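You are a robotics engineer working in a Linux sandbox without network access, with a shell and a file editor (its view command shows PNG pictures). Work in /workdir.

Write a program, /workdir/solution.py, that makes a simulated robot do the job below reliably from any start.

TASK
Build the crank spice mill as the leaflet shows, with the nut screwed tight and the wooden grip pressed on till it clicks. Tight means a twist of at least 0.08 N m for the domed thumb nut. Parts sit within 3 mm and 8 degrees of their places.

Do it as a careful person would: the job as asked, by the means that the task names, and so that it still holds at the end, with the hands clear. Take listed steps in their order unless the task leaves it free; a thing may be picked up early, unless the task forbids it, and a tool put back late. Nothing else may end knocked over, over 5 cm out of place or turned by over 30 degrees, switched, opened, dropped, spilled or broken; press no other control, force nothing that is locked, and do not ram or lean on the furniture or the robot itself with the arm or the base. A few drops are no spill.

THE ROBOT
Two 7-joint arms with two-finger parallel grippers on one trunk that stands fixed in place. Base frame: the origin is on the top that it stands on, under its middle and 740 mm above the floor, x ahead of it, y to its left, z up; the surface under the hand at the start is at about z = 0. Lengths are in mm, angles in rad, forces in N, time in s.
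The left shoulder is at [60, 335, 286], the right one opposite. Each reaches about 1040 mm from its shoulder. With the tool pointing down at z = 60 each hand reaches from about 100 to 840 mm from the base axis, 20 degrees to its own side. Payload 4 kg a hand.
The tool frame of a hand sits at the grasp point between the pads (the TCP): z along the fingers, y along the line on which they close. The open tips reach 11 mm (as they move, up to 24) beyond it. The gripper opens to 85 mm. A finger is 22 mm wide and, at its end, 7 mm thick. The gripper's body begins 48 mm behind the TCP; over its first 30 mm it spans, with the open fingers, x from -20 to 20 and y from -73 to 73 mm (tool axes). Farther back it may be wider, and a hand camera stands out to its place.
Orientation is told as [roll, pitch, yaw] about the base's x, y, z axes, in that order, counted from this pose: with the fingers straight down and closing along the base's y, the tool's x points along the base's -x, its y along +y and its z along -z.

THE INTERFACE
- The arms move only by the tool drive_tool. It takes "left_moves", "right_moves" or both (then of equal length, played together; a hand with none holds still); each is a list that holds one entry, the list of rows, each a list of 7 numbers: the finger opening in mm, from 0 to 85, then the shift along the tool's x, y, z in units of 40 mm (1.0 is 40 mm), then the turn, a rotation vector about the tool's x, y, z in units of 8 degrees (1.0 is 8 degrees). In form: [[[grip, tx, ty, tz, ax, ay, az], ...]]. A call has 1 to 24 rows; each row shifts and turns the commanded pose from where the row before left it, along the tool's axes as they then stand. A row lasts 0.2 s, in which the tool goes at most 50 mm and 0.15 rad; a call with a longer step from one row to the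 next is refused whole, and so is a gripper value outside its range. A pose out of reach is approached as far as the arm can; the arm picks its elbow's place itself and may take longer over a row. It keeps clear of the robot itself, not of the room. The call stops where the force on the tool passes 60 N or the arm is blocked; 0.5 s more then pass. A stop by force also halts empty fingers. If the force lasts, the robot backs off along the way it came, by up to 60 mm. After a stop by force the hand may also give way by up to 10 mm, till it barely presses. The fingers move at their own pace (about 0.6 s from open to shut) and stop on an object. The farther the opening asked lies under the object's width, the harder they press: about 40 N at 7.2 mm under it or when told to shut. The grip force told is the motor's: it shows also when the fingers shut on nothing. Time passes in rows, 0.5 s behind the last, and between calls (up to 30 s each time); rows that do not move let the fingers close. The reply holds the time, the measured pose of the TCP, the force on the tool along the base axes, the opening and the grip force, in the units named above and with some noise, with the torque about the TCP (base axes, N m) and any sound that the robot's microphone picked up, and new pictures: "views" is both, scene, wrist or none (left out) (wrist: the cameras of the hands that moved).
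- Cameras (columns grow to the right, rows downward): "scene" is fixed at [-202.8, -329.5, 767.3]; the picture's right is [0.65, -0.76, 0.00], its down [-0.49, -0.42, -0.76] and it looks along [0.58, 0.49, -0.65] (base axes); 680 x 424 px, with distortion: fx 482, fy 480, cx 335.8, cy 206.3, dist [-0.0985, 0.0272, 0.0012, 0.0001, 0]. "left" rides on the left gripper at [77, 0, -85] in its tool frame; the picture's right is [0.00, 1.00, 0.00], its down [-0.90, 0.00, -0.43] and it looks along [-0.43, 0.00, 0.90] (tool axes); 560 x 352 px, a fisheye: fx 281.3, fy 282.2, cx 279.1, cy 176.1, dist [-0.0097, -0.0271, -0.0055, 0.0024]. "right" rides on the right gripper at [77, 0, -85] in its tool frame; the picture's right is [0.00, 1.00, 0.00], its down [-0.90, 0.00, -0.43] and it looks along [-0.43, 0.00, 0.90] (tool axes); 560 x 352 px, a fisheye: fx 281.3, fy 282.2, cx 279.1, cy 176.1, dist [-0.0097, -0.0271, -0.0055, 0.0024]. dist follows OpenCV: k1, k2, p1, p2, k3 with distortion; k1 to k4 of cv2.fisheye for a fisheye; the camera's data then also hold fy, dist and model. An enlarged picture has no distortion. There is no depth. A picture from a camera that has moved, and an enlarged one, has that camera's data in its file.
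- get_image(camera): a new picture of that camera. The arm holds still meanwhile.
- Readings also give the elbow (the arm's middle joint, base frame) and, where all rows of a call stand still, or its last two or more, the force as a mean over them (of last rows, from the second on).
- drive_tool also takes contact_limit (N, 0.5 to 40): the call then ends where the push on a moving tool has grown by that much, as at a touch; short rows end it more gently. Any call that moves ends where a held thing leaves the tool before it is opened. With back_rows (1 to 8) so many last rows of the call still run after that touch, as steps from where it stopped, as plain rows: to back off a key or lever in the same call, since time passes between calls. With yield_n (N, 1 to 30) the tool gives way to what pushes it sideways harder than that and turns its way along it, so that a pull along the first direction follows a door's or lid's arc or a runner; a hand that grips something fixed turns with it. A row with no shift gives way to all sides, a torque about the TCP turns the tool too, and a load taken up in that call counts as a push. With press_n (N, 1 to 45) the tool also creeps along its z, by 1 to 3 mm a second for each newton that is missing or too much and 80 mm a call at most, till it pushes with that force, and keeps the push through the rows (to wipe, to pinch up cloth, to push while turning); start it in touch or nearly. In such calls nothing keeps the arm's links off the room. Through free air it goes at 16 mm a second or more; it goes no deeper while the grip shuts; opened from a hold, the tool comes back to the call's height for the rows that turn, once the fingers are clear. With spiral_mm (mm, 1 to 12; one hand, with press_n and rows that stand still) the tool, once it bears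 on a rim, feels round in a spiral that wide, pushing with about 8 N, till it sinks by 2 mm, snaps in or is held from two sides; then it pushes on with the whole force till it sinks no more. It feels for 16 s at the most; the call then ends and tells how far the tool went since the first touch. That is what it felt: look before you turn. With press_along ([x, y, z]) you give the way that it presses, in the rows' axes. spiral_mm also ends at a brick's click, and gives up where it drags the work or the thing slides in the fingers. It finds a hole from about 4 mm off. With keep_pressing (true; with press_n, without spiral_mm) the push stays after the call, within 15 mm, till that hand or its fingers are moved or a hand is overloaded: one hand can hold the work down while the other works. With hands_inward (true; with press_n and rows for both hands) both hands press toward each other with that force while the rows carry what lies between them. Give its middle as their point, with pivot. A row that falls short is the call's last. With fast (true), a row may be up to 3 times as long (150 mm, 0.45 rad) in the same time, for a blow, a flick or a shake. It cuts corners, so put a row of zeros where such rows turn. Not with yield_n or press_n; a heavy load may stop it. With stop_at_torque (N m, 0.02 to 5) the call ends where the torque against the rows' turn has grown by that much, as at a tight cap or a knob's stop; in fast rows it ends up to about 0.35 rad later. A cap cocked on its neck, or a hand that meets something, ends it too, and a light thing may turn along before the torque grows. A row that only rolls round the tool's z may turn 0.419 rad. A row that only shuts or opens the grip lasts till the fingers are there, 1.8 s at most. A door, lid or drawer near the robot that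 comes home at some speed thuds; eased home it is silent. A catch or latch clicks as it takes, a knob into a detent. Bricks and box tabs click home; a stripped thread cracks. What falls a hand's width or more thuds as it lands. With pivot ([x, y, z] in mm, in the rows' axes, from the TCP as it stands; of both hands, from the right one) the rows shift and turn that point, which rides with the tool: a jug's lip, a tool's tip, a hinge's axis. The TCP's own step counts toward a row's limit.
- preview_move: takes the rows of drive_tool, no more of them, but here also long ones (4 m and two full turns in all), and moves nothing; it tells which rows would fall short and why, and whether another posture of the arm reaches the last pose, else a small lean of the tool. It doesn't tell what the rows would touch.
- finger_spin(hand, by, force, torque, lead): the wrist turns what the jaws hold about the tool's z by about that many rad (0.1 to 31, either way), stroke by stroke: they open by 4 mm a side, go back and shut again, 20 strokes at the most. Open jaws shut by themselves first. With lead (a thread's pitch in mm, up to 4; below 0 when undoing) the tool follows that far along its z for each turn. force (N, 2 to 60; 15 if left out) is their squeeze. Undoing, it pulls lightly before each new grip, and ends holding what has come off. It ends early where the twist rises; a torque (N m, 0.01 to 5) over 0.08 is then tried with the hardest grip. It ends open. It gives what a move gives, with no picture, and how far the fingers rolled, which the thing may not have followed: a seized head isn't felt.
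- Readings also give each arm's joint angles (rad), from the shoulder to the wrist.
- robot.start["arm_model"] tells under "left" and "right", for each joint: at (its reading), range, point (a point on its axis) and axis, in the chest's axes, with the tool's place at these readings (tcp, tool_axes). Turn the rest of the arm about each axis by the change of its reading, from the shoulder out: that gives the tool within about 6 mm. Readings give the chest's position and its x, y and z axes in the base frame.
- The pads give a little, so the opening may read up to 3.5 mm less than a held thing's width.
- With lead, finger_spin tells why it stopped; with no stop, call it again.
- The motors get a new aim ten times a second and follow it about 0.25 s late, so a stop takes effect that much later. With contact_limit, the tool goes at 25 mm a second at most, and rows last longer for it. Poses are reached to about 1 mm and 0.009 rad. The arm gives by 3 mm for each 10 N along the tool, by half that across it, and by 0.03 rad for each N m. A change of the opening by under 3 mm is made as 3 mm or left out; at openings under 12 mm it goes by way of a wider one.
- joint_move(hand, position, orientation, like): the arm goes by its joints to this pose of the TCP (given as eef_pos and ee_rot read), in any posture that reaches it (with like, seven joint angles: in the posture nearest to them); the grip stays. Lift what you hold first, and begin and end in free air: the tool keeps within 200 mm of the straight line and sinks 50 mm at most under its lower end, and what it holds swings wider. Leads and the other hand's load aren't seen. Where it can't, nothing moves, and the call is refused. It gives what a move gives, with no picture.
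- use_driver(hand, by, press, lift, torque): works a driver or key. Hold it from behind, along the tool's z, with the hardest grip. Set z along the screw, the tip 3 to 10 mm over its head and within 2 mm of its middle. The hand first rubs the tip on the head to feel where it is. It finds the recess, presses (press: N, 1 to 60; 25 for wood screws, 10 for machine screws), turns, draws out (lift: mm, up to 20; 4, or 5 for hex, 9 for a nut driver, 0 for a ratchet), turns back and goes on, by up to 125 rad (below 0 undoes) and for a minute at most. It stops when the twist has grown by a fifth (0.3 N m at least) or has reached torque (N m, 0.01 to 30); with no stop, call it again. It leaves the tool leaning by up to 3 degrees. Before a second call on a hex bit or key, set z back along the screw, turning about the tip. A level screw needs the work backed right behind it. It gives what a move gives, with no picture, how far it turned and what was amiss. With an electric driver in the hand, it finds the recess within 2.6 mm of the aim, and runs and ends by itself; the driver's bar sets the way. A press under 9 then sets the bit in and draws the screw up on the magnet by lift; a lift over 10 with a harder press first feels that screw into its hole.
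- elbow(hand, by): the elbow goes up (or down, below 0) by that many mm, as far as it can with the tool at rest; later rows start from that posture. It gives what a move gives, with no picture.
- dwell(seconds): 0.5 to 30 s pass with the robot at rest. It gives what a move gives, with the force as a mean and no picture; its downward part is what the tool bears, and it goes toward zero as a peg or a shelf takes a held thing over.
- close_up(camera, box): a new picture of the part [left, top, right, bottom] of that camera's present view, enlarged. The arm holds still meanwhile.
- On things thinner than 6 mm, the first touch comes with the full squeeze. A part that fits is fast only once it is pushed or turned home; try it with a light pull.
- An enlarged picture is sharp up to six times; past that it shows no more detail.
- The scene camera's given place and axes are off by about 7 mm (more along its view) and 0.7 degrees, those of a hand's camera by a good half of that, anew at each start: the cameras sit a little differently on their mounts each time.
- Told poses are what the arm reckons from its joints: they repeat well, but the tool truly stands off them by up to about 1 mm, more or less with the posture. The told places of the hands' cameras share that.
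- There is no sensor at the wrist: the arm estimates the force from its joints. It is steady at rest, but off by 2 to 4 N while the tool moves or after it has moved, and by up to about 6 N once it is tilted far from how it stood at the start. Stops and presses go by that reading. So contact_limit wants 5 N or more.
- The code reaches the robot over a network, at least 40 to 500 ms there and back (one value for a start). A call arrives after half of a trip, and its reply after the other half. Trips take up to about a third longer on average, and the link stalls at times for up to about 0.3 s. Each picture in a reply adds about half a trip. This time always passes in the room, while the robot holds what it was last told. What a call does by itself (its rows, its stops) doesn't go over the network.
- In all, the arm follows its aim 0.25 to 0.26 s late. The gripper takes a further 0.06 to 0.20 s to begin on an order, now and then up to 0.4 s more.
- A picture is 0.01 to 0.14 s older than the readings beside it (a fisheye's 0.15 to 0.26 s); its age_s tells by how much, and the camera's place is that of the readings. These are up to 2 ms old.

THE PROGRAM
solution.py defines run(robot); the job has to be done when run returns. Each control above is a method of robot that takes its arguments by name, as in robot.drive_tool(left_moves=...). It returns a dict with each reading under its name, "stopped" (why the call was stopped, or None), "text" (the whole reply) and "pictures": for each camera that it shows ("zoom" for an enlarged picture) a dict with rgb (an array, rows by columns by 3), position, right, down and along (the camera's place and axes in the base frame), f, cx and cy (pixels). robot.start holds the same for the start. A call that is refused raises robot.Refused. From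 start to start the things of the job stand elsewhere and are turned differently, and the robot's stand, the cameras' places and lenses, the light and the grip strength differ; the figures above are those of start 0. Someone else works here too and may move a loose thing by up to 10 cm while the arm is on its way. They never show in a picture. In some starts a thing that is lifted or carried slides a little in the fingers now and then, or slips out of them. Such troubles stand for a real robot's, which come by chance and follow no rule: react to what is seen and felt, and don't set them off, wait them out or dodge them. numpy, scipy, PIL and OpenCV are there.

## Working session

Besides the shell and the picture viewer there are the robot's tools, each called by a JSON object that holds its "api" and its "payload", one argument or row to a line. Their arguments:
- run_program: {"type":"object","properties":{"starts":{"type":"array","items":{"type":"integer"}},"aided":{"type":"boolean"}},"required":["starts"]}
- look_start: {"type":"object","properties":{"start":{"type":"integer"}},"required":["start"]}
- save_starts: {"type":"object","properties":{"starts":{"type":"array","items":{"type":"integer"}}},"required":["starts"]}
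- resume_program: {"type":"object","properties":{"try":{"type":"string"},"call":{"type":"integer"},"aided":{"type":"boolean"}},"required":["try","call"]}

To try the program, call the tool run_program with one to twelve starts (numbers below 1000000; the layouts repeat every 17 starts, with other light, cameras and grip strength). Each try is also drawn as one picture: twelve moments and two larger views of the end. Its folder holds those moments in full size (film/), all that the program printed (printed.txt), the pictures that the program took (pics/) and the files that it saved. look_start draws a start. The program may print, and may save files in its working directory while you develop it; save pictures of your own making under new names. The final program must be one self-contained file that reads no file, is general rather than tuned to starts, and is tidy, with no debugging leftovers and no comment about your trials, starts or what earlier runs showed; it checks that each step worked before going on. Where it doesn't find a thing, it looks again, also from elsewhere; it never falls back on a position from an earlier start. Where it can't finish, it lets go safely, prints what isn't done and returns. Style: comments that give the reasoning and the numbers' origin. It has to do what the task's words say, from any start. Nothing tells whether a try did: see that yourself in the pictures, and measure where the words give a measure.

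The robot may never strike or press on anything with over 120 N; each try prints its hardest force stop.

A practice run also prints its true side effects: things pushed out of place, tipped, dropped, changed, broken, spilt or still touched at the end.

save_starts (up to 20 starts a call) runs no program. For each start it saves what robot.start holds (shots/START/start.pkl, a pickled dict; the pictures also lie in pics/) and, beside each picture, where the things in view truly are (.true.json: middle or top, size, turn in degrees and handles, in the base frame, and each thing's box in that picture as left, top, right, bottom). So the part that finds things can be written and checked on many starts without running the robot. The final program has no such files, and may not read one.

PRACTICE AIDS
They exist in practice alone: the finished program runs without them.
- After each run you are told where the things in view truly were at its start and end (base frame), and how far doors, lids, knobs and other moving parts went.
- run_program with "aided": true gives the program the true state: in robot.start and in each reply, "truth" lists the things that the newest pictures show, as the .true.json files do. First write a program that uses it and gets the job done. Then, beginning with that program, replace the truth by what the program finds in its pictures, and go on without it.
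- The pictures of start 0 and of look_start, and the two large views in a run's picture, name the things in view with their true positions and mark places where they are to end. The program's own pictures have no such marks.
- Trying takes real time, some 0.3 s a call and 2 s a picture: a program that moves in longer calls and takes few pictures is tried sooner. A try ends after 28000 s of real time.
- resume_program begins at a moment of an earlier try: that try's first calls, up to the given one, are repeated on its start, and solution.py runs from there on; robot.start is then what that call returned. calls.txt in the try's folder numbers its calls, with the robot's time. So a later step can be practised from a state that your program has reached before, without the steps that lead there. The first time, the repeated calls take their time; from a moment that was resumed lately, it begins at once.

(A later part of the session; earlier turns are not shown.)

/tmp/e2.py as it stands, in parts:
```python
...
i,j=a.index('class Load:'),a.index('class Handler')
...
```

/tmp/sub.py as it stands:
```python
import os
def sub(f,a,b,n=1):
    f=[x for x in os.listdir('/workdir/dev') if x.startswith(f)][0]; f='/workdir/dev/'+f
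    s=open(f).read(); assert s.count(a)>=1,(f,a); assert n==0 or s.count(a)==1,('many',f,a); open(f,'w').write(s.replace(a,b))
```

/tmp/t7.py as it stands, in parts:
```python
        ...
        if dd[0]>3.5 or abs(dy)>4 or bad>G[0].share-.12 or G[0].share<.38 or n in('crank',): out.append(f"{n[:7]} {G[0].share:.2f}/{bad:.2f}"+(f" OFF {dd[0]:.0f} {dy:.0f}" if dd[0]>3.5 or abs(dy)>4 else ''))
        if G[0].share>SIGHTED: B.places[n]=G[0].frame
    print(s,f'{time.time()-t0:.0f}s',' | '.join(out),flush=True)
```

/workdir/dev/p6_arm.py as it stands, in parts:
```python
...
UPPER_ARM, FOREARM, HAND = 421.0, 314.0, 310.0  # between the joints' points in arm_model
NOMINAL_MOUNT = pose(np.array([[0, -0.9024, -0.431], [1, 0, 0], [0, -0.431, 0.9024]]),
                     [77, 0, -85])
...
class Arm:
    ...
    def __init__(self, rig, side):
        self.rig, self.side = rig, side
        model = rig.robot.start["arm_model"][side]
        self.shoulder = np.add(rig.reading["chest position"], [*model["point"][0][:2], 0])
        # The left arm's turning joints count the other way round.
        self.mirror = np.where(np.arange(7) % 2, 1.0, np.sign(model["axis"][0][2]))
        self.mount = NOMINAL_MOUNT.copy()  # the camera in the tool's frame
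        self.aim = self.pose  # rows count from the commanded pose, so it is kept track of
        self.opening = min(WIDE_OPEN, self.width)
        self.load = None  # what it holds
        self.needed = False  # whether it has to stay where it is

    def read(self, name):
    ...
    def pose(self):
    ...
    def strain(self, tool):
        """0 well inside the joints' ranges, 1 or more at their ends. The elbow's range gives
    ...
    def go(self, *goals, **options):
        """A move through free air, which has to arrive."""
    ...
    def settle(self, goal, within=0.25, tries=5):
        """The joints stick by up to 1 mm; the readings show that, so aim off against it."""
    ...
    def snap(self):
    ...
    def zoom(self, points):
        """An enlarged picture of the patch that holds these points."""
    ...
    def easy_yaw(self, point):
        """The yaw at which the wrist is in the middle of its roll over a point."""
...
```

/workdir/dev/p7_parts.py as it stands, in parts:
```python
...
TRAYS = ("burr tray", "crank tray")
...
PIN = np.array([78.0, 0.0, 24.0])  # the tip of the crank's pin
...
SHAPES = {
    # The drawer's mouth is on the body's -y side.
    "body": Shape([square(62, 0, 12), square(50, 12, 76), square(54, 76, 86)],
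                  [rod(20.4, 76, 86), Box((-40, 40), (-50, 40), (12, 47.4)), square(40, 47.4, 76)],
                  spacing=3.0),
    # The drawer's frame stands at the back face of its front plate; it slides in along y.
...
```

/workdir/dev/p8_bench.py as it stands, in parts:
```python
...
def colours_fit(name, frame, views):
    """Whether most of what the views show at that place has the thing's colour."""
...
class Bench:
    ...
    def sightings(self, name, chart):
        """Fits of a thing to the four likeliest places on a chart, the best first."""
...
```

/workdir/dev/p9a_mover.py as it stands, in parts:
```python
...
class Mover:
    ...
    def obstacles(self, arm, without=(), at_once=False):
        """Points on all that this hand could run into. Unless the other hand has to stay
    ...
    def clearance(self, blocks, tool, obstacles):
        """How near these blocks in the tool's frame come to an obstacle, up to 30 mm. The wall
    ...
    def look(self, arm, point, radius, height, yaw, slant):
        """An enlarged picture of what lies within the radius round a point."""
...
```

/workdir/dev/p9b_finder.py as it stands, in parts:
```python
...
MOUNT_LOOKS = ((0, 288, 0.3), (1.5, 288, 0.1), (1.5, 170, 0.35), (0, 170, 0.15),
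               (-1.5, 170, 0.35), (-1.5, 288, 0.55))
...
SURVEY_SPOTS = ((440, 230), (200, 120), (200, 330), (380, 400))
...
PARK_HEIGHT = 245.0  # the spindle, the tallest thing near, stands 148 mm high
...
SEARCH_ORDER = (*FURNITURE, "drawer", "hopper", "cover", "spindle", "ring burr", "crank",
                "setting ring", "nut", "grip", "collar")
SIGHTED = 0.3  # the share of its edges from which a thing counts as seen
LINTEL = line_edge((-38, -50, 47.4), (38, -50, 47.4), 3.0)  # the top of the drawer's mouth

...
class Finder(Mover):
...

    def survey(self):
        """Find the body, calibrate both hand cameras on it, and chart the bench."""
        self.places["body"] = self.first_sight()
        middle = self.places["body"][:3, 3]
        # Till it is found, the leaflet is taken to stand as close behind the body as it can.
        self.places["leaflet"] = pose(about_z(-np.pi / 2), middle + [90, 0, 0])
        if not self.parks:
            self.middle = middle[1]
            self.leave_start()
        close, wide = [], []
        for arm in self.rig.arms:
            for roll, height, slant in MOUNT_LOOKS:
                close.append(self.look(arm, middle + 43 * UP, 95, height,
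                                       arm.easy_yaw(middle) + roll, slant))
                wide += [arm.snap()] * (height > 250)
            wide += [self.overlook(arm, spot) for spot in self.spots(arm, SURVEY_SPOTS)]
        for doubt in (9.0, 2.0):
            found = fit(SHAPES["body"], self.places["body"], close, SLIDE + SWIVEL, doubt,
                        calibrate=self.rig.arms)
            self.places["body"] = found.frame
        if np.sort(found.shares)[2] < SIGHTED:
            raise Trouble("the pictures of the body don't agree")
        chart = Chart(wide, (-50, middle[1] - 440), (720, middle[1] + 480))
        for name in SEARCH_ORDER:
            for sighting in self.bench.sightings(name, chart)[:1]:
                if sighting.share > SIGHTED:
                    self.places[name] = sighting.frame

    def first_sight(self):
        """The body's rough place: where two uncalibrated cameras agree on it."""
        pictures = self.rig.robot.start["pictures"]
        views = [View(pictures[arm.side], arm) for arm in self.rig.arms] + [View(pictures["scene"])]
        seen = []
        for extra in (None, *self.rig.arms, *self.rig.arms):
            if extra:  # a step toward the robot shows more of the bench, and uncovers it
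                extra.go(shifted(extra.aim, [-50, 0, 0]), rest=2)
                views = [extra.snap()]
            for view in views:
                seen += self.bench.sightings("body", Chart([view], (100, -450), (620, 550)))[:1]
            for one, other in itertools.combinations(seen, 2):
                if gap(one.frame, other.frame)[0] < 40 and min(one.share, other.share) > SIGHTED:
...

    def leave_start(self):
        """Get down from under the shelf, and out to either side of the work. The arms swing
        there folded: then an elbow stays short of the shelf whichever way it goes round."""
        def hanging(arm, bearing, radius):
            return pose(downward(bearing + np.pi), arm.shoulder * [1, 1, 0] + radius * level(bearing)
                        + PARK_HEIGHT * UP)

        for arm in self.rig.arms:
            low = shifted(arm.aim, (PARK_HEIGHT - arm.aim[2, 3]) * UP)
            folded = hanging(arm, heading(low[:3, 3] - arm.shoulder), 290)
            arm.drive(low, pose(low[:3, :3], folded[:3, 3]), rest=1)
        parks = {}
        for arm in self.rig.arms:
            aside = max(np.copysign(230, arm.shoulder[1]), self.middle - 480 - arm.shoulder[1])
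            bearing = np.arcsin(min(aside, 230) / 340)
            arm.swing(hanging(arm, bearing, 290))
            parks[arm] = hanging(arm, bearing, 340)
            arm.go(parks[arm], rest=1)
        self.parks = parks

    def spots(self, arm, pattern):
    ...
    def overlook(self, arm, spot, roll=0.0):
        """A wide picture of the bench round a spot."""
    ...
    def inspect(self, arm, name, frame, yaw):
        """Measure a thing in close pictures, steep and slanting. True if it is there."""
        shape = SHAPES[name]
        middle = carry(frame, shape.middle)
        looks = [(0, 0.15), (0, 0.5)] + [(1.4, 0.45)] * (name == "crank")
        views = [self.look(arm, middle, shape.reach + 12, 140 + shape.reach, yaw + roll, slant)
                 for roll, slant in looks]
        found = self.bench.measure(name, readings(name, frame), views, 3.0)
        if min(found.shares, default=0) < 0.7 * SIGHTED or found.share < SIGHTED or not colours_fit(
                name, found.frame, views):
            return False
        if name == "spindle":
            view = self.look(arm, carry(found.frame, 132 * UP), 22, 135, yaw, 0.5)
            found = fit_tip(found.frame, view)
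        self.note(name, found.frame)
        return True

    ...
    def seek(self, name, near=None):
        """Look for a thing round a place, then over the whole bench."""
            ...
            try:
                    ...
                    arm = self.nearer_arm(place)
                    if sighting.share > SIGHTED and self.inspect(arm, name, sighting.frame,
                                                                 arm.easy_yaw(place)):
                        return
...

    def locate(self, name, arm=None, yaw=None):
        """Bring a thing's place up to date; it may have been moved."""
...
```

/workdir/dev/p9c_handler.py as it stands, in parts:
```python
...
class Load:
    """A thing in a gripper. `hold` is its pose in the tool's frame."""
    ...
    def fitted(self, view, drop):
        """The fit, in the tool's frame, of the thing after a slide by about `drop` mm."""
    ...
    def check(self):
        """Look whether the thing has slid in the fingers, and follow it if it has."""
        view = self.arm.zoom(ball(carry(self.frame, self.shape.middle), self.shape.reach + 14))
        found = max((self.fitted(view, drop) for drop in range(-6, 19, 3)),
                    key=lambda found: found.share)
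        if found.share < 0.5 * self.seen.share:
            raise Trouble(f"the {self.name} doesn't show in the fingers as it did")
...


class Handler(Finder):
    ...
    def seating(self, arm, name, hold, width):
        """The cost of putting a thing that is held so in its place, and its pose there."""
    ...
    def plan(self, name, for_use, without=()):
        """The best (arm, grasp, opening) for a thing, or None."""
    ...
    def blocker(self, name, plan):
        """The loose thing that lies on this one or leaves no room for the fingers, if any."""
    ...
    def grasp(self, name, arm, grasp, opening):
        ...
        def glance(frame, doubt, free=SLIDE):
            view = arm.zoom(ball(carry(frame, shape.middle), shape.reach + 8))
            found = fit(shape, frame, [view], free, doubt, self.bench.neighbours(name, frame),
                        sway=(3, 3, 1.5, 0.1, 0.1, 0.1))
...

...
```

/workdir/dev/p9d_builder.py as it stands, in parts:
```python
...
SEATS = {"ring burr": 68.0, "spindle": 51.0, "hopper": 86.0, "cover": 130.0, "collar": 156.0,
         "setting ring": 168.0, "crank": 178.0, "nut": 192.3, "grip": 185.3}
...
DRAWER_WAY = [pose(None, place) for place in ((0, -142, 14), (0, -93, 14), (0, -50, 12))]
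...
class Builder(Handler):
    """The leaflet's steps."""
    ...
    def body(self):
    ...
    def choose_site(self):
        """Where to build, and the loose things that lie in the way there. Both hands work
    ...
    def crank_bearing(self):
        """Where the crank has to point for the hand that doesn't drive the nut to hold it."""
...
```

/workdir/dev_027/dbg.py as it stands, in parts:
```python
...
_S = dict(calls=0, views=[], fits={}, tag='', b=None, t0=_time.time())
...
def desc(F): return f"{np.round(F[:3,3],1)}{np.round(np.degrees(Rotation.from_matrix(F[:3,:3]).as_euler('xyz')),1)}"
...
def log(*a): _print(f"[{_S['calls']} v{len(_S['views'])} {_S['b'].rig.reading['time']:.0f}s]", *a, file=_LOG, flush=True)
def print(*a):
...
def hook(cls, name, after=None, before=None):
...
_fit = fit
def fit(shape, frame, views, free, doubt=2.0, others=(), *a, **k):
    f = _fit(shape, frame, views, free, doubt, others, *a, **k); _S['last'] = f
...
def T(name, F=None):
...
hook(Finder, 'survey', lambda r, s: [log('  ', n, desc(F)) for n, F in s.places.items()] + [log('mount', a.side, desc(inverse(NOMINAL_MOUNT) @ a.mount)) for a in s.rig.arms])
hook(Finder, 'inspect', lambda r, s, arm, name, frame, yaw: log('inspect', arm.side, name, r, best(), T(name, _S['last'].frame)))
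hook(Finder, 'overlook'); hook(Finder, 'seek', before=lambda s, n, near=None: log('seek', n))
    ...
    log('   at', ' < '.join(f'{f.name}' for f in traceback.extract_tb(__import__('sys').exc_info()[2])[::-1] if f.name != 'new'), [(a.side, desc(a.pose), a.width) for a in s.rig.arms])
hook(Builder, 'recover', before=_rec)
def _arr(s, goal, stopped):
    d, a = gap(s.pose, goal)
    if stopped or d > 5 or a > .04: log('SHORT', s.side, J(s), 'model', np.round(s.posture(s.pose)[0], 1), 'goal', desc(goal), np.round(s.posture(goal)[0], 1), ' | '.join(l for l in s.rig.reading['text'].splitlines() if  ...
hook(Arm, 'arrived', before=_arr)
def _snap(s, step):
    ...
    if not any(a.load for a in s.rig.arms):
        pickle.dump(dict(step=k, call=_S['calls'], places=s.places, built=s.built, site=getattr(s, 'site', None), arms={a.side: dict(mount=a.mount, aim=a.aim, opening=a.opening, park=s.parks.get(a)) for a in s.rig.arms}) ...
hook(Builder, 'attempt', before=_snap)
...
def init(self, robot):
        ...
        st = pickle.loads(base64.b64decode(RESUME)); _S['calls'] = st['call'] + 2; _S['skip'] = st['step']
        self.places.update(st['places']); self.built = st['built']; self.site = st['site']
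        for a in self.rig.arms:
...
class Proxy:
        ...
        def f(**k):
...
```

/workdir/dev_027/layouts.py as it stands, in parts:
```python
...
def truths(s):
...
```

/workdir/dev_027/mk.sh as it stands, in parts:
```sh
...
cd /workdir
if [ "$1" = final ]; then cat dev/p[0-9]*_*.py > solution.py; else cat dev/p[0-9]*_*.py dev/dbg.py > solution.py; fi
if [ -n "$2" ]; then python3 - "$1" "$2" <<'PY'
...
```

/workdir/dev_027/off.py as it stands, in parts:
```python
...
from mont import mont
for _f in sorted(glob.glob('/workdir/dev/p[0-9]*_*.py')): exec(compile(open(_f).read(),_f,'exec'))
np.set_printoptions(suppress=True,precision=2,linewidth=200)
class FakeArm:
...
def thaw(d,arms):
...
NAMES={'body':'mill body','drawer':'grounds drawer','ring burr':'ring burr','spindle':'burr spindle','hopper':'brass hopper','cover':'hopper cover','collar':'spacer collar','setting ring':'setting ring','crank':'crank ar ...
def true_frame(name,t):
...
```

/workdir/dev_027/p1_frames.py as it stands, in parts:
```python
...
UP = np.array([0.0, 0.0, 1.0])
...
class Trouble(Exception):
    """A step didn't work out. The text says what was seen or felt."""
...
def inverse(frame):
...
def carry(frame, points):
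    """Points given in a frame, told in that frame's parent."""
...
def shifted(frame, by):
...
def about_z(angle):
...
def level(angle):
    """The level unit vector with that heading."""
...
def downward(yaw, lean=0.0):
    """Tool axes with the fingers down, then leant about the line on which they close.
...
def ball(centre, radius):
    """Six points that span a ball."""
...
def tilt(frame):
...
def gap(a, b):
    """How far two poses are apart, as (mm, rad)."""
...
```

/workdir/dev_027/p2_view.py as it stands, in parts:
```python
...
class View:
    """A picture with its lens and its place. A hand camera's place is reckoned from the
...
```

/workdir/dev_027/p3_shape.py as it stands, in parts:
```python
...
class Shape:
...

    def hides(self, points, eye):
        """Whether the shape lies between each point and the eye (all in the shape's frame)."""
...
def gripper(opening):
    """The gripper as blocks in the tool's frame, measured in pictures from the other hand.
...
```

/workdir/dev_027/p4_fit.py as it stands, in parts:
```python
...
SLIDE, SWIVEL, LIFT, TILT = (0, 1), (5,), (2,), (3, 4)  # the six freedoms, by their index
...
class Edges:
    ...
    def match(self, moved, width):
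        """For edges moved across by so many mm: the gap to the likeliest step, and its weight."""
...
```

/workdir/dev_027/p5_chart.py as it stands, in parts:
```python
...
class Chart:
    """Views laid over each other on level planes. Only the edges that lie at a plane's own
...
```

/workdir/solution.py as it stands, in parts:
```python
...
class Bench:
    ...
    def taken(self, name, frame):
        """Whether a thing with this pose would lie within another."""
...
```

```bash
cd /workdir; cat > /tmp/c1.py <<'EOF'
exec(open('/workdir/dev/off.py').read())
import re
def nums(s): return np.array([float(x) for x in re.findall(r'-?\d+\.?\d*', s)])
def fr(a,b): return pose(Rotation.from_euler('xyz',np.radians(nums(b))).as_matrix(), nums(a))
for d in sorted(glob.glob(f'/workdir/runs/{sys.argv[1]}*'))[int(sys.argv[2])::2]:
    D=pickle.load(open(d+'/D.pkl','rb')); out=[]
    for l in open(d+'/log.txt'):
        m=re.match(r'\[\d+ v(\d+) \d+s\] (held|check) (.*?) (w |\d)',l)
        if not m: continue
        no=int(m[1])-1; name=m[3]
        if name=='body': continue
        arms={k:FakeArm(k) for k in('left','right')}; v=thaw(D[no],arms); arm=v.arm; arm.mount=D[no]['mount']
        br=re.findall(r'\[([^\]]*)\]',l)
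        if m[2]=='held':
            load=Load(arm,name,fr(br[2],br[3]),v); d0=nums(l.split('TRUE d')[1].split(']')[0])
        else:
            old=load.taken@fr(br[1],br[2]) if 'SLID' in l else load.taken
            true=carry(v.tool@old,load.shape.middle)+nums(l.split('TRUE d')[1].split(']')[0])
            load.arm=arm; arm.zoom=lambda *a: v
            t=time.time(); sh=[]
            f0=load.fitted
            load.fitted=lambda *a: (lambda f:(sh.append(f.share),f)[1])(f0(*a))
            try: load.check()
            except Trouble as e: out.append(f'{name} TROUBLE'); continue
            finally: del load.fitted
            err=true-carry(load.frame,load.shape.middle)
            if load.hold is not load.taken or np.abs(err).max()>1.5 or max(sh)<.8*load.seen.share: out.append(f"  v{no} {name} {load.seen.share:.2f}>{max(sh):.2f} slid {np.round(carry(load.frame,load.shape.middle)-carry(v.tool@load.taken,load.shape.middle),1)} tilt {np.degrees(tilt(load.frame)):.0f}/{l.split()[-1]} err {np.round(err,1)} {time.time()-t:.1f}s")
    print(d[-11:],*out,sep='\n',flush=True)
EOF
(OMP_NUM_THREADS=1 python3 /tmp/c1.py 027 0 > /tmp/o0 2>&1 &  OMP_NUM_THREADS=1 python3 /tmp/c1.py 027 1 > /tmp/o1 2>&1; wait); cat /tmp/o0 /tmp/o1
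```

```text
/027_start1
  v95 crank 0.70>0.56 slid [0. 0. 0.] tilt 0/0 err [ 0.  -0.4 -0.1] 0.2s
  v103 nut 0.71>0.68 slid [ 0.  -0.1 -6. ] tilt 0/0 err [1.  0.2 1. ] 0.2s
027_start11
/027_start2
  v63 hopper 0.69>0.65 slid [ 1.   1.  -1.2] tilt 2/2 err [-0.5  0.   0.5] 0.2s
/027_start4
/027_start6
  v69 hopper 0.66>0.68 slid [ 1.   0.7 -1.1] tilt 1/1 err [-0.4 -0.9  0.5] 0.2s
  v94 crank 0.71>0.66 slid [ 0.1 -0.4 -2.2] tilt 1/1 err [ 0.7  0.2 -0.1] 0.3s
/027_start8
027_start10
027_start12
  v51 drawer 0.58>0.53 slid [ -1.9   0.  -17.3] tilt 1/0 err [-0.3  0.3  0.6] 0.2s
  v67 drawer 0.51>0.52 slid [-0.4 -0.   1.6] tilt 3/0 err [-0.1  0.2 -1.6] 0.2s
  v78 ring burr 0.67>0.67 slid [ 0.4 -0.2 -0.7] tilt 0/1 err [0.8 0.8 0.4] 0.3s
  v85 spindle 0.62>0.49 slid [ 0.2  0.2 -3.5] tilt 0/0 err [ 0.1  0.5 -0.7] 0.2s
/027_start3
  v68 hopper 0.54>0.67 slid [-0.1  0.1  0.8] tilt 1/1 err [-0.6  0.1 -0.4] 0.2s
  v86 setting ring 0.73>0.73 slid [ 0.3  0.1 -4.5] tilt 1/0 err [ 0.4 -0.3  0.2] 0.2s
  v109 grip 0.53>0.59 slid [-0.1  0.3  6.3] tilt 3/5 err [-0.3 -0.4 -0.3] 0.2s
/027_start5
  v55 drawer 0.60>0.64 slid [-0.  -0.3 -5.2] tilt 3/3 err [ 0.2  0.6 -0.2] 0.2s
  v60 drawer 0.54>0.59 slid [-0.4 -0.3  1.1] tilt 2/0 err [ 0.5  0.2 -1.4] 0.2s
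  v71 ring burr 0.68>0.51 slid [0. 0. 0.] tilt 1/0 err [-1.4  1.3 -0.4] 0.3s
  v73 ring burr 0.68>0.69 slid [-0.5  0.2 -0. ] tilt 8/7 err [-1.5  1.4 -0.5] 0.2s
/027_start7
  v49 drawer 0.65>0.51 slid [-0.6  0.1  1.5] tilt 3/0 err [-0.3 -0.6 -1.8] 0.3s
/027_start9
```

```bash
cd /workdir; python3 dev/ov.py 027_start12 4 420 66 67 50 51; cp /tmp/a.png /tmp/a1.png; python3 dev/ov.py 027_start7 4 420 48 49; python3 - <<'EOF'
import cv2,numpy as np
a,b=cv2.imread('/tmp/a1.png'),cv2.imread('/tmp/a.png'); w=max(a.shape[1],b.shape[1])
cv2.imwrite('/tmp/a.png',np.vstack([np.pad(i,((0,0),(0,w-i.shape[1]),(0,0))) for i in(a,b)]))
EOF
```

```text
(no output)
```

View /tmp/a.png

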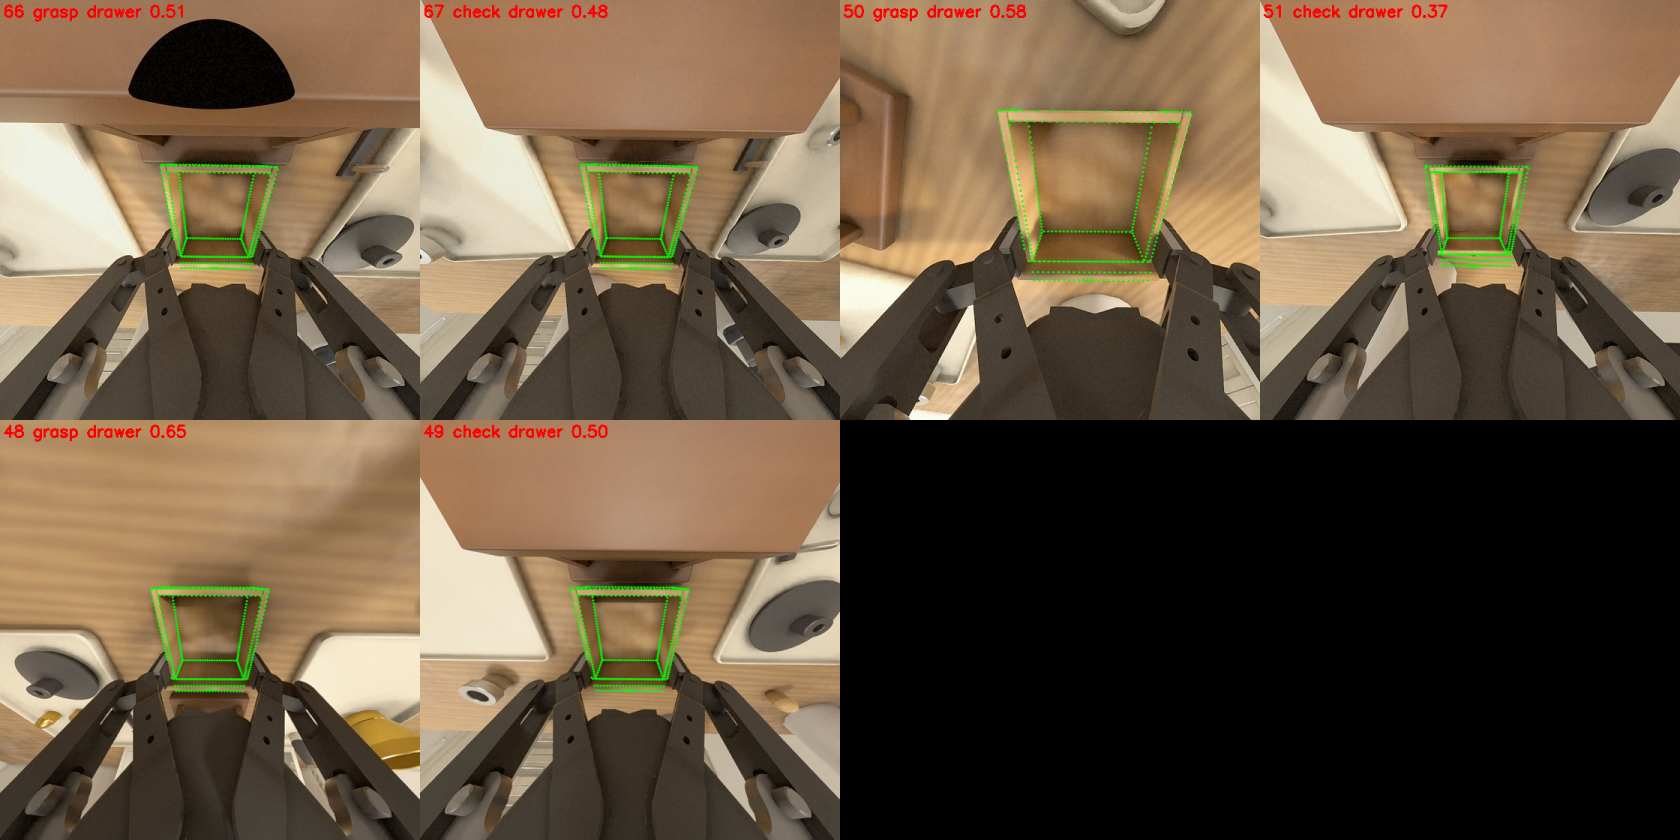

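```bash
cd /workdir; cat > /tmp/c2.py <<'EOF'
exec(open('/tmp/c1.py').read().split('for d in sorted')[0])
for d in sorted(glob.glob(f'/workdir/runs/{sys.argv[1]}*')):
    D=pickle.load(open(d+'/D.pkl','rb'))
    for l in open(d+'/log.txt'):
        m=re.match(r'\[\d+ v(\d+) \d+s\] (held|check) (drawer) (w |\d)',l)
        if not m: continue
        no=int(m[1])-1; name=m[3]
        arms={k:FakeArm(k) for k in('left','right')}; v=thaw(D[no],arms); arm=v.arm; arm.mount=D[no]['mount']
        br=re.findall(r'\[([^\]]*)\]',l)
        if m[2]=='held': load=Load(arm,name,fr(br[2],br[3]),v); continue
        o=[]
        for drop in (-3,0,3,6):
            f=load.fitted(v,drop); c=carry(inverse(load.seen.frame)@f.frame,[[0,14,31],[0,86,31]])-[[0,14,31],[0,86,31]]
            o.append(f"{f.share:.2f} {c[0,2]:+.1f} {c[1,2]:+.1f}")
        c=carry(inverse(load.taken)@load.seen.frame,[[0,14,31],[0,86,31]])-[[0,14,31],[0,86,31]]
        print(d[-7:],no,f'base {load.seen.share:.2f} {c[0,2]:+.1f} {c[1,2]:+.1f} |',' | '.join(o), v.size, round(v.focal[0]))
EOF
OMP_NUM_THREADS=1 python3 /tmp/c2.py 027
```

```text
_start1 46 base 0.54 +0.0 +0.0 | 0.64 +0.1 -0.1 | 0.64 +0.1 -0.1 | 0.64 +0.1 -0.1 | 0.42 -8.3 -8.0 [560 560] 219
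start10 46 base 0.56 +0.0 +0.0 | 0.48 +1.6 -1.6 | 0.55 -0.3 -0.2 | 0.55 -0.3 -0.2 | 0.38 -6.5 -9.6 [560 560] 192
start12 46 base 0.59 -0.0 -0.1 | 0.39 +0.2 +1.9 | 0.50 -0.0 -0.0 | 0.50 -0.0 -0.0 | 0.31 -2.9 -3.1 [560 560] 368
start12 51 base 0.58 -0.1 -0.1 | 0.24 +1.9 +7.8 | 0.26 -3.4 -5.8 | 0.32 -4.0 -8.2 | 0.46 -8.6 -8.7 [560 560] 130
start12 67 base 0.51 -0.0 -0.0 | 0.52 +2.2 -0.7 | 0.48 -0.0 -0.1 | 0.48 -0.1 -0.1 | 0.35 -5.7 -7.4 [560 560] 130
_start2 39 base 0.54 +0.0 +0.0 | 0.58 +0.2 -0.1 | 0.58 +0.2 -0.1 | 0.32 -2.4 +0.8 | 0.28 -5.4 -5.4 [560 560] 196
_start3 44 base 0.55 -0.0 -0.1 | 0.50 +0.8 -0.8 | 0.52 -0.1 -0.2 | 0.52 -0.1 -0.2 | 0.31 -6.7 -8.4 [560 560] 209
_start5 55 base 0.60 -0.0 -0.0 | 0.28 +2.4 +1.3 | 0.42 -0.4 +0.7 | 0.64 -5.9 -2.5 | 0.64 -5.9 -2.5 [560 560] 330
_start5 60 base 0.54 -0.1 -0.1 | 0.59 +0.8 +2.0 | 0.59 +0.8 +2.0 | 0.59 +0.8 +2.0 | 0.28 -6.4 -6.3 [560 560] 308
_start6 45 base 0.53 -0.1 -0.1 | 0.55 -0.0 -0.0 | 0.55 -0.1 -0.0 | 0.55 -0.1 -0.0 | 0.34 -7.9 -7.4 [560 560] 179
_start7 44 base 0.66 -0.0 -0.0 | 0.66 +0.1 -0.2 | 0.65 +0.1 -0.2 | 0.65 +0.1 -0.2 | 0.66 -0.0 -0.4 [560 560] 242
_start7 49 base 0.65 +0.0 +0.0 | 0.51 +2.2 -1.0 | 0.50 -0.1 +0.2 | 0.50 -0.1 +0.2 | 0.35 -6.0 -8.3 [560 560] 130
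_start9 45 base 0.54 -0.0 -0.0 | 0.49 +1.5 -1.0 | 0.58 -0.2 +0.1 | 0.58 -0.2 +0.1 | 0.37 -5.9 -7.6 [560 560] 130
```

```bash
cd /workdir; cat > /tmp/e3.py <<'EOF'
exec(open('/tmp/sub.py').read())
sub('p9c','''        view = self.arm.zoom(ball(carry(self.frame, self.shape.middle), self.shape.reach + 14))
        found = max((self.fitted(view, drop) for drop in range(-6, 19, 3)),
                    key=lambda found: found.share)
''','''        view = self.arm.zoom(self.shape.surround(self.frame))
        found = self.fitted(view, 0.0)
        # Edges that lie close together can pass for each other, so a slide has to fit better.
        other = max((self.fitted(view, drop) for drop in range(-6, 22, 3)), key=share_of)
        found = other if other.share > found.share + 0.08 else found
''')
sub('p9c','''            view = arm.zoom(ball(carry(frame, shape.middle), shape.reach + 8))
''','''            view = arm.zoom(shape.surround(frame))
''')
sub('p3','''    def hides(self, points, eye):''','''    def surround(self, frame):
        """Points round the shape with this pose, with room for it to have slid down."""
        points = carry(frame, self.cloud[::len(self.cloud) // 200 + 1])
        return (points[:, None] + np.vstack([ball(0, 7.0), -20 * UP])).reshape(-1, 3)

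    def hides(self, points, eye):''')
sub('p4','''def fit(shape, frame, views, free,''','''def share_of(found):
    return found.share


def fit(shape, frame, views, free,''')
import re,glob
for f in glob.glob('/workdir/dev/p[0-9]*_*.py'):
    s=open(f).read(); open(f,'w').write(s.replace('key=lambda found: found.share','key=share_of'))
sub('p9d','''        load.check()
        before, inside = (self.body @ stop @ inverse(load.hold) for stop in DRAWER_WAY[:2])
        arm.go(before, step=10, rest=1)
        arm.settle(before)
''','''        # The body is too light for a catch to be felt, so look again at the last moment.
        for _ in range(2):
            load.check()
            before, inside = (self.body @ stop @ inverse(load.hold) for stop in DRAWER_WAY[:2])
            arm.go(before, step=10, rest=1)
        arm.settle(before)
''')
EOF
python3 /tmp/e3.py; (OMP_NUM_THREADS=1 python3 /tmp/c1.py 027 0 > /tmp/o0 2>&1 &  OMP_NUM_THREADS=1 python3 /tmp/c1.py 027 1 > /tmp/o1 2>&1; wait); cat /tmp/o0 /tmp/o1 | grep -v "^/\?027"
```

```text
  v95 crank 0.70>0.56 slid [0. 0. 0.] tilt 0/0 err [ 0.  -0.4 -0.1] 0.3s
  v103 nut 0.71>0.68 slid [ 0.  -0.1 -6. ] tilt 0/0 err [1.  0.2 1. ] 0.2s
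  v63 hopper 0.69>0.65 slid [ 1.   1.  -1.2] tilt 2/2 err [-0.5  0.   0.5] 0.3s
  v69 hopper 0.66>0.68 slid [ 1.   0.7 -1.1] tilt 1/1 err [-0.4 -0.9  0.5] 0.3s
  v94 crank 0.71>0.66 slid [ 0.1 -0.3 -2.1] tilt 1/1 err [ 0.7 -0.  -0.2] 0.3s
  v51 drawer 0.58>0.53 slid [ -1.9   0.  -17.3] tilt 1/0 err [-0.3  0.3  0.6] 0.2s
  v78 ring burr 0.67>0.67 slid [ 0.4 -0.2 -0.7] tilt 0/1 err [0.8 0.8 0.3] 0.3s
  v85 spindle 0.62>0.49 slid [ 0.2  0.2 -3.5] tilt 0/0 err [ 0.1  0.5 -0.7] 0.2s
  v68 hopper 0.54>0.67 slid [-0.1  0.1  0.8] tilt 1/1 err [-0.6  0.1 -0.4] 0.3s
  v86 setting ring 0.73>0.73 slid [ 0.3  0.1 -4.5] tilt 1/0 err [ 0.4 -0.3  0.2] 0.3s
  v109 grip 0.53>0.59 slid [-0.2  0.4  6.1] tilt 3/5 err [-0.2 -0.5 -0.2] 0.2s
  v55 drawer 0.60>0.64 slid [-0.  -0.3 -5.2] tilt 3/3 err [ 0.2  0.6 -0.2] 0.2s
  v60 drawer 0.54>0.59 slid [-0.4 -0.3  1.1] tilt 2/0 err [ 0.5  0.2 -1.4] 0.3s
  v71 ring burr 0.68>0.51 slid [0. 0. 0.] tilt 1/0 err [-1.4  1.3 -0.4] 0.3s
  v73 ring burr 0.68>0.69 slid [-0.5  0.2 -0. ] tilt 8/7 err [-1.5  1.4 -0.5] 0.3s
  v49 drawer 0.65>0.51 slid [0. 0. 0.] tilt 0/0 err [-0.9 -0.5 -0.3] 0.3s
```

```bash
cd /workdir; cat > /tmp/e4.py <<'EOF'
exec(open('/tmp/sub.py').read())
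a=open('/workdir/dev/p9b_finder.py').read()
i,j=a.index('    def survey'),a.index('    def leave_start')
a=a[:i]+'''    def survey(self):
        """Find the body, calibrate both hand cameras on it, and chart the bench."""
        for arm in self.rig.arms:
            arm.mount = NOMINAL_MOUNT
        self.places["body"] = self.first_sight()
        middle = self.places["body"][:3, 3]
        if not self.parks:
            # Till it is found, the leaflet is taken to stand as close behind the body as it can.
            self.places["leaflet"] = pose(about_z(-np.pi / 2), middle + [90, 0, 0])
            self.middle = middle[1]
            self.leave_start()
        close, wide = [], []
        for arm in self.rig.arms:
            for roll, height, slant in MOUNT_LOOKS:
                close.append(self.look(arm, middle + 43 * UP, 95, height,
                                       arm.easy_yaw(middle) + roll, slant))
                wide += [arm.snap()] * (height > 250)
            wide += [self.overlook(arm, spot) for spot in self.spots(arm, SURVEY_SPOTS)]
        for doubt in (9.0, 2.0):
            found = fit(SHAPES["body"], self.places["body"], close, SLIDE + SWIVEL, doubt,
                        calibrate=self.rig.arms)
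            self.places["body"] = found.frame
        if np.sort(found.shares)[2] < SIGHTED:
            raise Trouble("the pictures of the body don't agree")
        chart = Chart(wide, (-50, self.middle - 440), (720, self.middle + 480))
        shares = {}
        for name in SEARCH_ORDER:
            for sighting in self.bench.sightings(name, chart)[:1]:
                if sighting.share > GLIMPSED:
                    self.places[name], shares[name] = sighting.frame, sighting.share
        # No hand goes down to the bench before it is known where everything lies.
        for name in SEARCH_ORDER:
            if name != "leaflet" and shares.get(name, 0) < (GLIMPSED if name in TRAYS else CERTAIN):
                self.locate(name)

    def first_sight(self):
        """The body's rough place: where two pictures from uncalibrated cameras agree on it."""
        def pictures():
            yield View(self.rig.robot.get_image(camera="scene")["pictures"]["scene"])
            for roll, arm in itertools.product((0.0, 0.8, -0.8), self.rig.arms):
                if self.parks:
                    yield self.overlook(arm, self.places["body"][:3, 3], roll)
                    continue
                if roll:  # a step toward the robot shows more of the bench, and uncovers it
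                    arm.go(shifted(arm.aim, [-50, 0, 0]), rest=2)
                yield arm.snap()

        seen = []
        for view in pictures():
            for sighting in self.bench.sightings("body", Chart([view], (100, -450), (620, 550)))[:1]:
                if sighting.share > SIGHTED:
                    if any(gap(sighting.frame, other)[0] < 40 for other in seen):
                        return sighting.frame
                    seen.append(sighting.frame)
        raise Trouble("the mill's body is not to be seen")

'''+a[j:]
open('/workdir/dev/p9b_finder.py','w').write(a)
sub('p9b','''SIGHTED = 0.3  # the share of its edges from which a thing counts as seen
''','''# The share of its edges from which a thing is worth a closer look, counts as seen where it
# is expected, and counts as found: close up, things give 0.43 and more, look-alikes 0.31.
GLIMPSED, SIGHTED, CERTAIN = 0.25, 0.3, 0.37
''')
sub('p9b','''        if min(found.shares, default=0) < 0.7 * SIGHTED or found.share < SIGHTED or not colours_fit(
                name, found.frame, views):
''','''        if (found.share < CERTAIN or min(found.shares) < 0.7 * SIGHTED
                or not colours_fit(name, found.frame, views)):
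''')
sub('p9b','''                    if sighting.share > SIGHTED and self.inspect(arm, name, sighting.frame,
                                                                 arm.easy_yaw(place)):''','''                    if sighting.share > GLIMPSED and self.inspect(arm, name, sighting.frame,
                                                                  arm.easy_yaw(place)):''')
sub('p6','NOMINAL_MOUNT.copy()','NOMINAL_MOUNT')
EOF
python3 /tmp/e4.py; sed -i 's/if G\[0\].share>SIGHTED/if G[0].share>GLIMPSED/; s/or n in(.crank.,)/or n in("leaflet",)/' /tmp/t7.py;  (OMP_NUM_THREADS=1 python3 /tmp/t7.py 027 0 > /tmp/o0 2>&1 &  OMP_NUM_THREADS=1 python3 /tmp/t7.py 027 1 > /tmp/o1 2>&1; wait); cat /tmp/o0 /tmp/o1; grep -h "inspect" runs/027*/log.txt | awk '{print $6,$7,$8,$9,$10}' | sort | awk '{print}' | head -0
```

```text
1 29s burr tr 0.50/0.46 | leaflet 0.56/0.00 OFF 8 0 | collar 0.44/0.34
11 27s burr tr 0.46/0.25 OFF 5 -0 | leaflet 0.57/0.00 | hopper 0.36/0.24
2 23s burr tr 0.47/0.39 OFF 4 -0 | leaflet 0.50/0.00 | hopper 0.36/0.26
4 25s burr tr 0.43/0.32 | leaflet 0.57/0.25 | hopper 0.33/0.23 | grip 0.38/0.37
6 25s leaflet 0.48/0.00 OFF 5 -0
8 27s leaflet 0.58/0.56
10 28s burr tr 0.42/0.38 | leaflet 0.51/0.00 | hopper 0.31/0.27
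12 26s leaflet 0.56/0.00 | hopper 0.33/0.22
3 24s burr tr 0.41/0.40 | leaflet 0.51/0.00 | hopper 0.33/0.22 | grip 0.33/0.16
5 24s leaflet 0.61/0.20 OFF 14 -1 | hopper 0.36/0.00 | crank 0.30/0.30 OFF 193 92
7 26s leaflet 0.45/0.45 OFF 65 -0
9 27s leaflet 0.57/0.00 | hopper 0.35/0.23
```

```bash
cd /workdir; cat > /tmp/pl.py <<'EOF'
exec(open('/workdir/dev/off.py').read())
from layouts import truths
class R:
    def __init__(s,st): s.start=st
def builder(s):
    st=pickle.load(open(f'/workdir/shots/{s}/start.pkl','rb')); b=Builder(R(st)); T=truths(s)
    for n,k in NAMES.items():
        if k not in T: print('missing',n); continue
        t=T[k]; F=true_frame(n,t)
        if n=='leaflet':
            F=pose(about_z(-np.pi/2),[t['centre'][0]-68,t['centre'][1],0])
        elif n not in TRAYS and n!='crank': F[2,3]=max(0,F[2,3])
        elif n in TRAYS: F[2,3]=0
        b.places[n]=F
    for d in sorted(glob.glob(f'/workdir/runs/027_start{s}')):
        ps=sorted(glob.glob(d+'/state*.pkl'),key=lambda p:int(p.split('state')[-1][:-4]))
        for l in open(d+'/log.txt'):
            if 'inspect' in l and 'crank True' in l:
                import re; br=re.findall(r'\[([^\]]*)\]',l); nums=lambda s: np.array([float(x) for x in re.findall(r'-?\d+\.?\d*', s)])
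                b.places['crank']=pose(Rotation.from_euler('xyz',np.radians(nums(br[3]))).as_matrix(), nums(br[2])); break
    b.middle=b.body[1,3]
    for arm in b.rig.arms:
        aside = max(np.copysign(230, arm.shoulder[1]), b.middle - 480 - arm.shoulder[1]); bearing = np.arcsin(min(aside, 230) / 340)
        b.parks[arm]=pose(downward(bearing + np.pi), arm.shoulder * [1, 1, 0] + 340 * level(bearing)+ PARK_HEIGHT * UP)
    return b
if __name__=='__main__':
  for s in range(int(sys.argv[1]),17,2):
    b=builder(s); b.site,way=b.choose_site(); out=[f"{s} site {b.site[:2,3].round()} {way}"]; b.places['body']=b.site; t0=time.time()
    for n in ['drawer',*SEATS]:
        p=b.plan(n,True)
        if p is None:
            try: bl=b.blocker(n,p)
            except Trouble: bl='NOBODY'
            out.append(f'{n}:NONE({bl})')
        else:
            arm,g,o=p; tool=b.places[n]@g.tool; c=b.seating(arm,n,inverse(g.tool),g.width)[0]; room=b.clearance(gripper(o),tool,b.obstacles(arm,[n])); st=arm.strain(tool)
            if c==np.inf or st>.55 or room<5 or n=='crank': out.append(f"{n}:{arm.side[0]} c{g.cost:.2f} s{st:.2f} r{room:.0f} {'STAGE' if c==np.inf else ''}{' PIN' if g.width==6 else ''}")
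        b.places[n]=b.site@(DRAWER_WAY[2] if n=='drawer' else pose(None,SEATS[n]*UP)); b.built.append(n)
        if n=='crank': b.places[n]=pose(about_z(b.crank_bearing()),b.places[n][:3,3])
    print(' | '.join(out),f'{time.time()-t0:.0f}s',flush=True)
EOF
(OMP_NUM_THREADS=1 python3 /tmp/pl.py 0 > /tmp/o0 2>&1 &  OMP_NUM_THREADS=1 python3 /tmp/pl.py 1 > /tmp/o1 2>&1; wait); cat /tmp/o0 /tmp/o1 | sort -n
```

```text
0 site [430. 171.] [] | drawer:l c0.25 s0.10 r8 STAGE | crank:l c0.97 s0.00 r10 STAGE PIN 26s
1 site [ 360. -101.] [] | crank:r c0.50 s0.00 r2  23s
2 site [ 370. -104.] [] | crank:r c1.25 s0.00 r8 STAGE PIN 15s
3 site [ 440. -131.] [] | crank:r c0.20 s0.00 r10  24s
4 site [330.  72.] [] | drawer:l c0.45 s0.00 r8 STAGE | crank:r c0.20 s0.00 r15  23s
5 site [330. 194.] [] | drawer:l c0.45 s0.38 r8 STAGE | crank:r c1.62 s0.38 r11 STAGE PIN 18s
6 site [ 400. -102.] [] | crank:r c1.18 s0.00 r7  20s
7 site [400.  95.] [] | drawer:r c0.25 s0.24 r11 STAGE | crank:l c0.97 s0.00 r7 STAGE PIN 12s
8 site [350. 169.] [] | drawer:l c0.25 s0.00 r8 STAGE | crank:r c0.89 s0.00 r7  21s
9 site [390. -91.] [] | crank:r c0.93 s0.00 r16  23s
10 site [ 410. -142.] [] | crank:r c0.75 s0.00 r10  21s
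11 site [370.  91.] [] | drawer:l c0.45 s0.34 r9 STAGE | crank:l c1.50 s0.00 r5 STAGE PIN 21s
12 site [330. 255.] [] | drawer:l c0.45 s0.00 r8 STAGE | crank:l c0.97 s0.00 r5 STAGE PIN 26s
13 site [ 370. -116.] [] | crank:r c0.97 s0.00 r10 STAGE PIN 21s
14 site [ 365. -110.] [] | crank:r c0.20 s0.00 r15  19s
15 site [330.  90.] [] | drawer:l c0.45 s0.00 r9 STAGE | setting ring:NONE(crank) | crank:l c0.64 s0.00 r30  13s
16 site [330. -89.] [] | crank:r c0.93 s0.27 r9  | nut:r c0.00 s0.55 r29  14s
```

```bash
cd /workdir; python3 - <<'EOF'
s=open('dev/dbg.py').read()
s=s.replace("site=getattr(s, 'site', None),","site=getattr(s, 'site', None), middle=s.middle,")
s=s.replace("self.site = st['site']","self.site = st['site']; self.middle = st['middle']")
s=s.replace("T(name, _S['last'].frame)))","T(name, _S['fits'].get(len(_S['views']) - 1, dict(frame=frame))['frame'])))")
s=s.replace("def _arr(s, goal, stopped):\n    d, a = gap(s.pose, goal)\n    if stopped or d > 5 or a > .04:","def _arr(s, goal, stopped):\n    d, a = gap(s.pose, goal)\n    if stopped or d > 8 or a > .06:")
s=s.replace("hook(Builder, 'recover', before=_rec)","hook(Builder, 'recover', before=_rec)\nhook(Builder, 'recover', before=lambda s: [log('   load', a.load.name, desc(a.load.frame), T(a.load.name, a.load.frame)) for a in s.rig.arms if a.load])")
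open('dev/dbg.py','w').write(s)
EOF
sh dev/mk.sh
```

```text
(no output)
```

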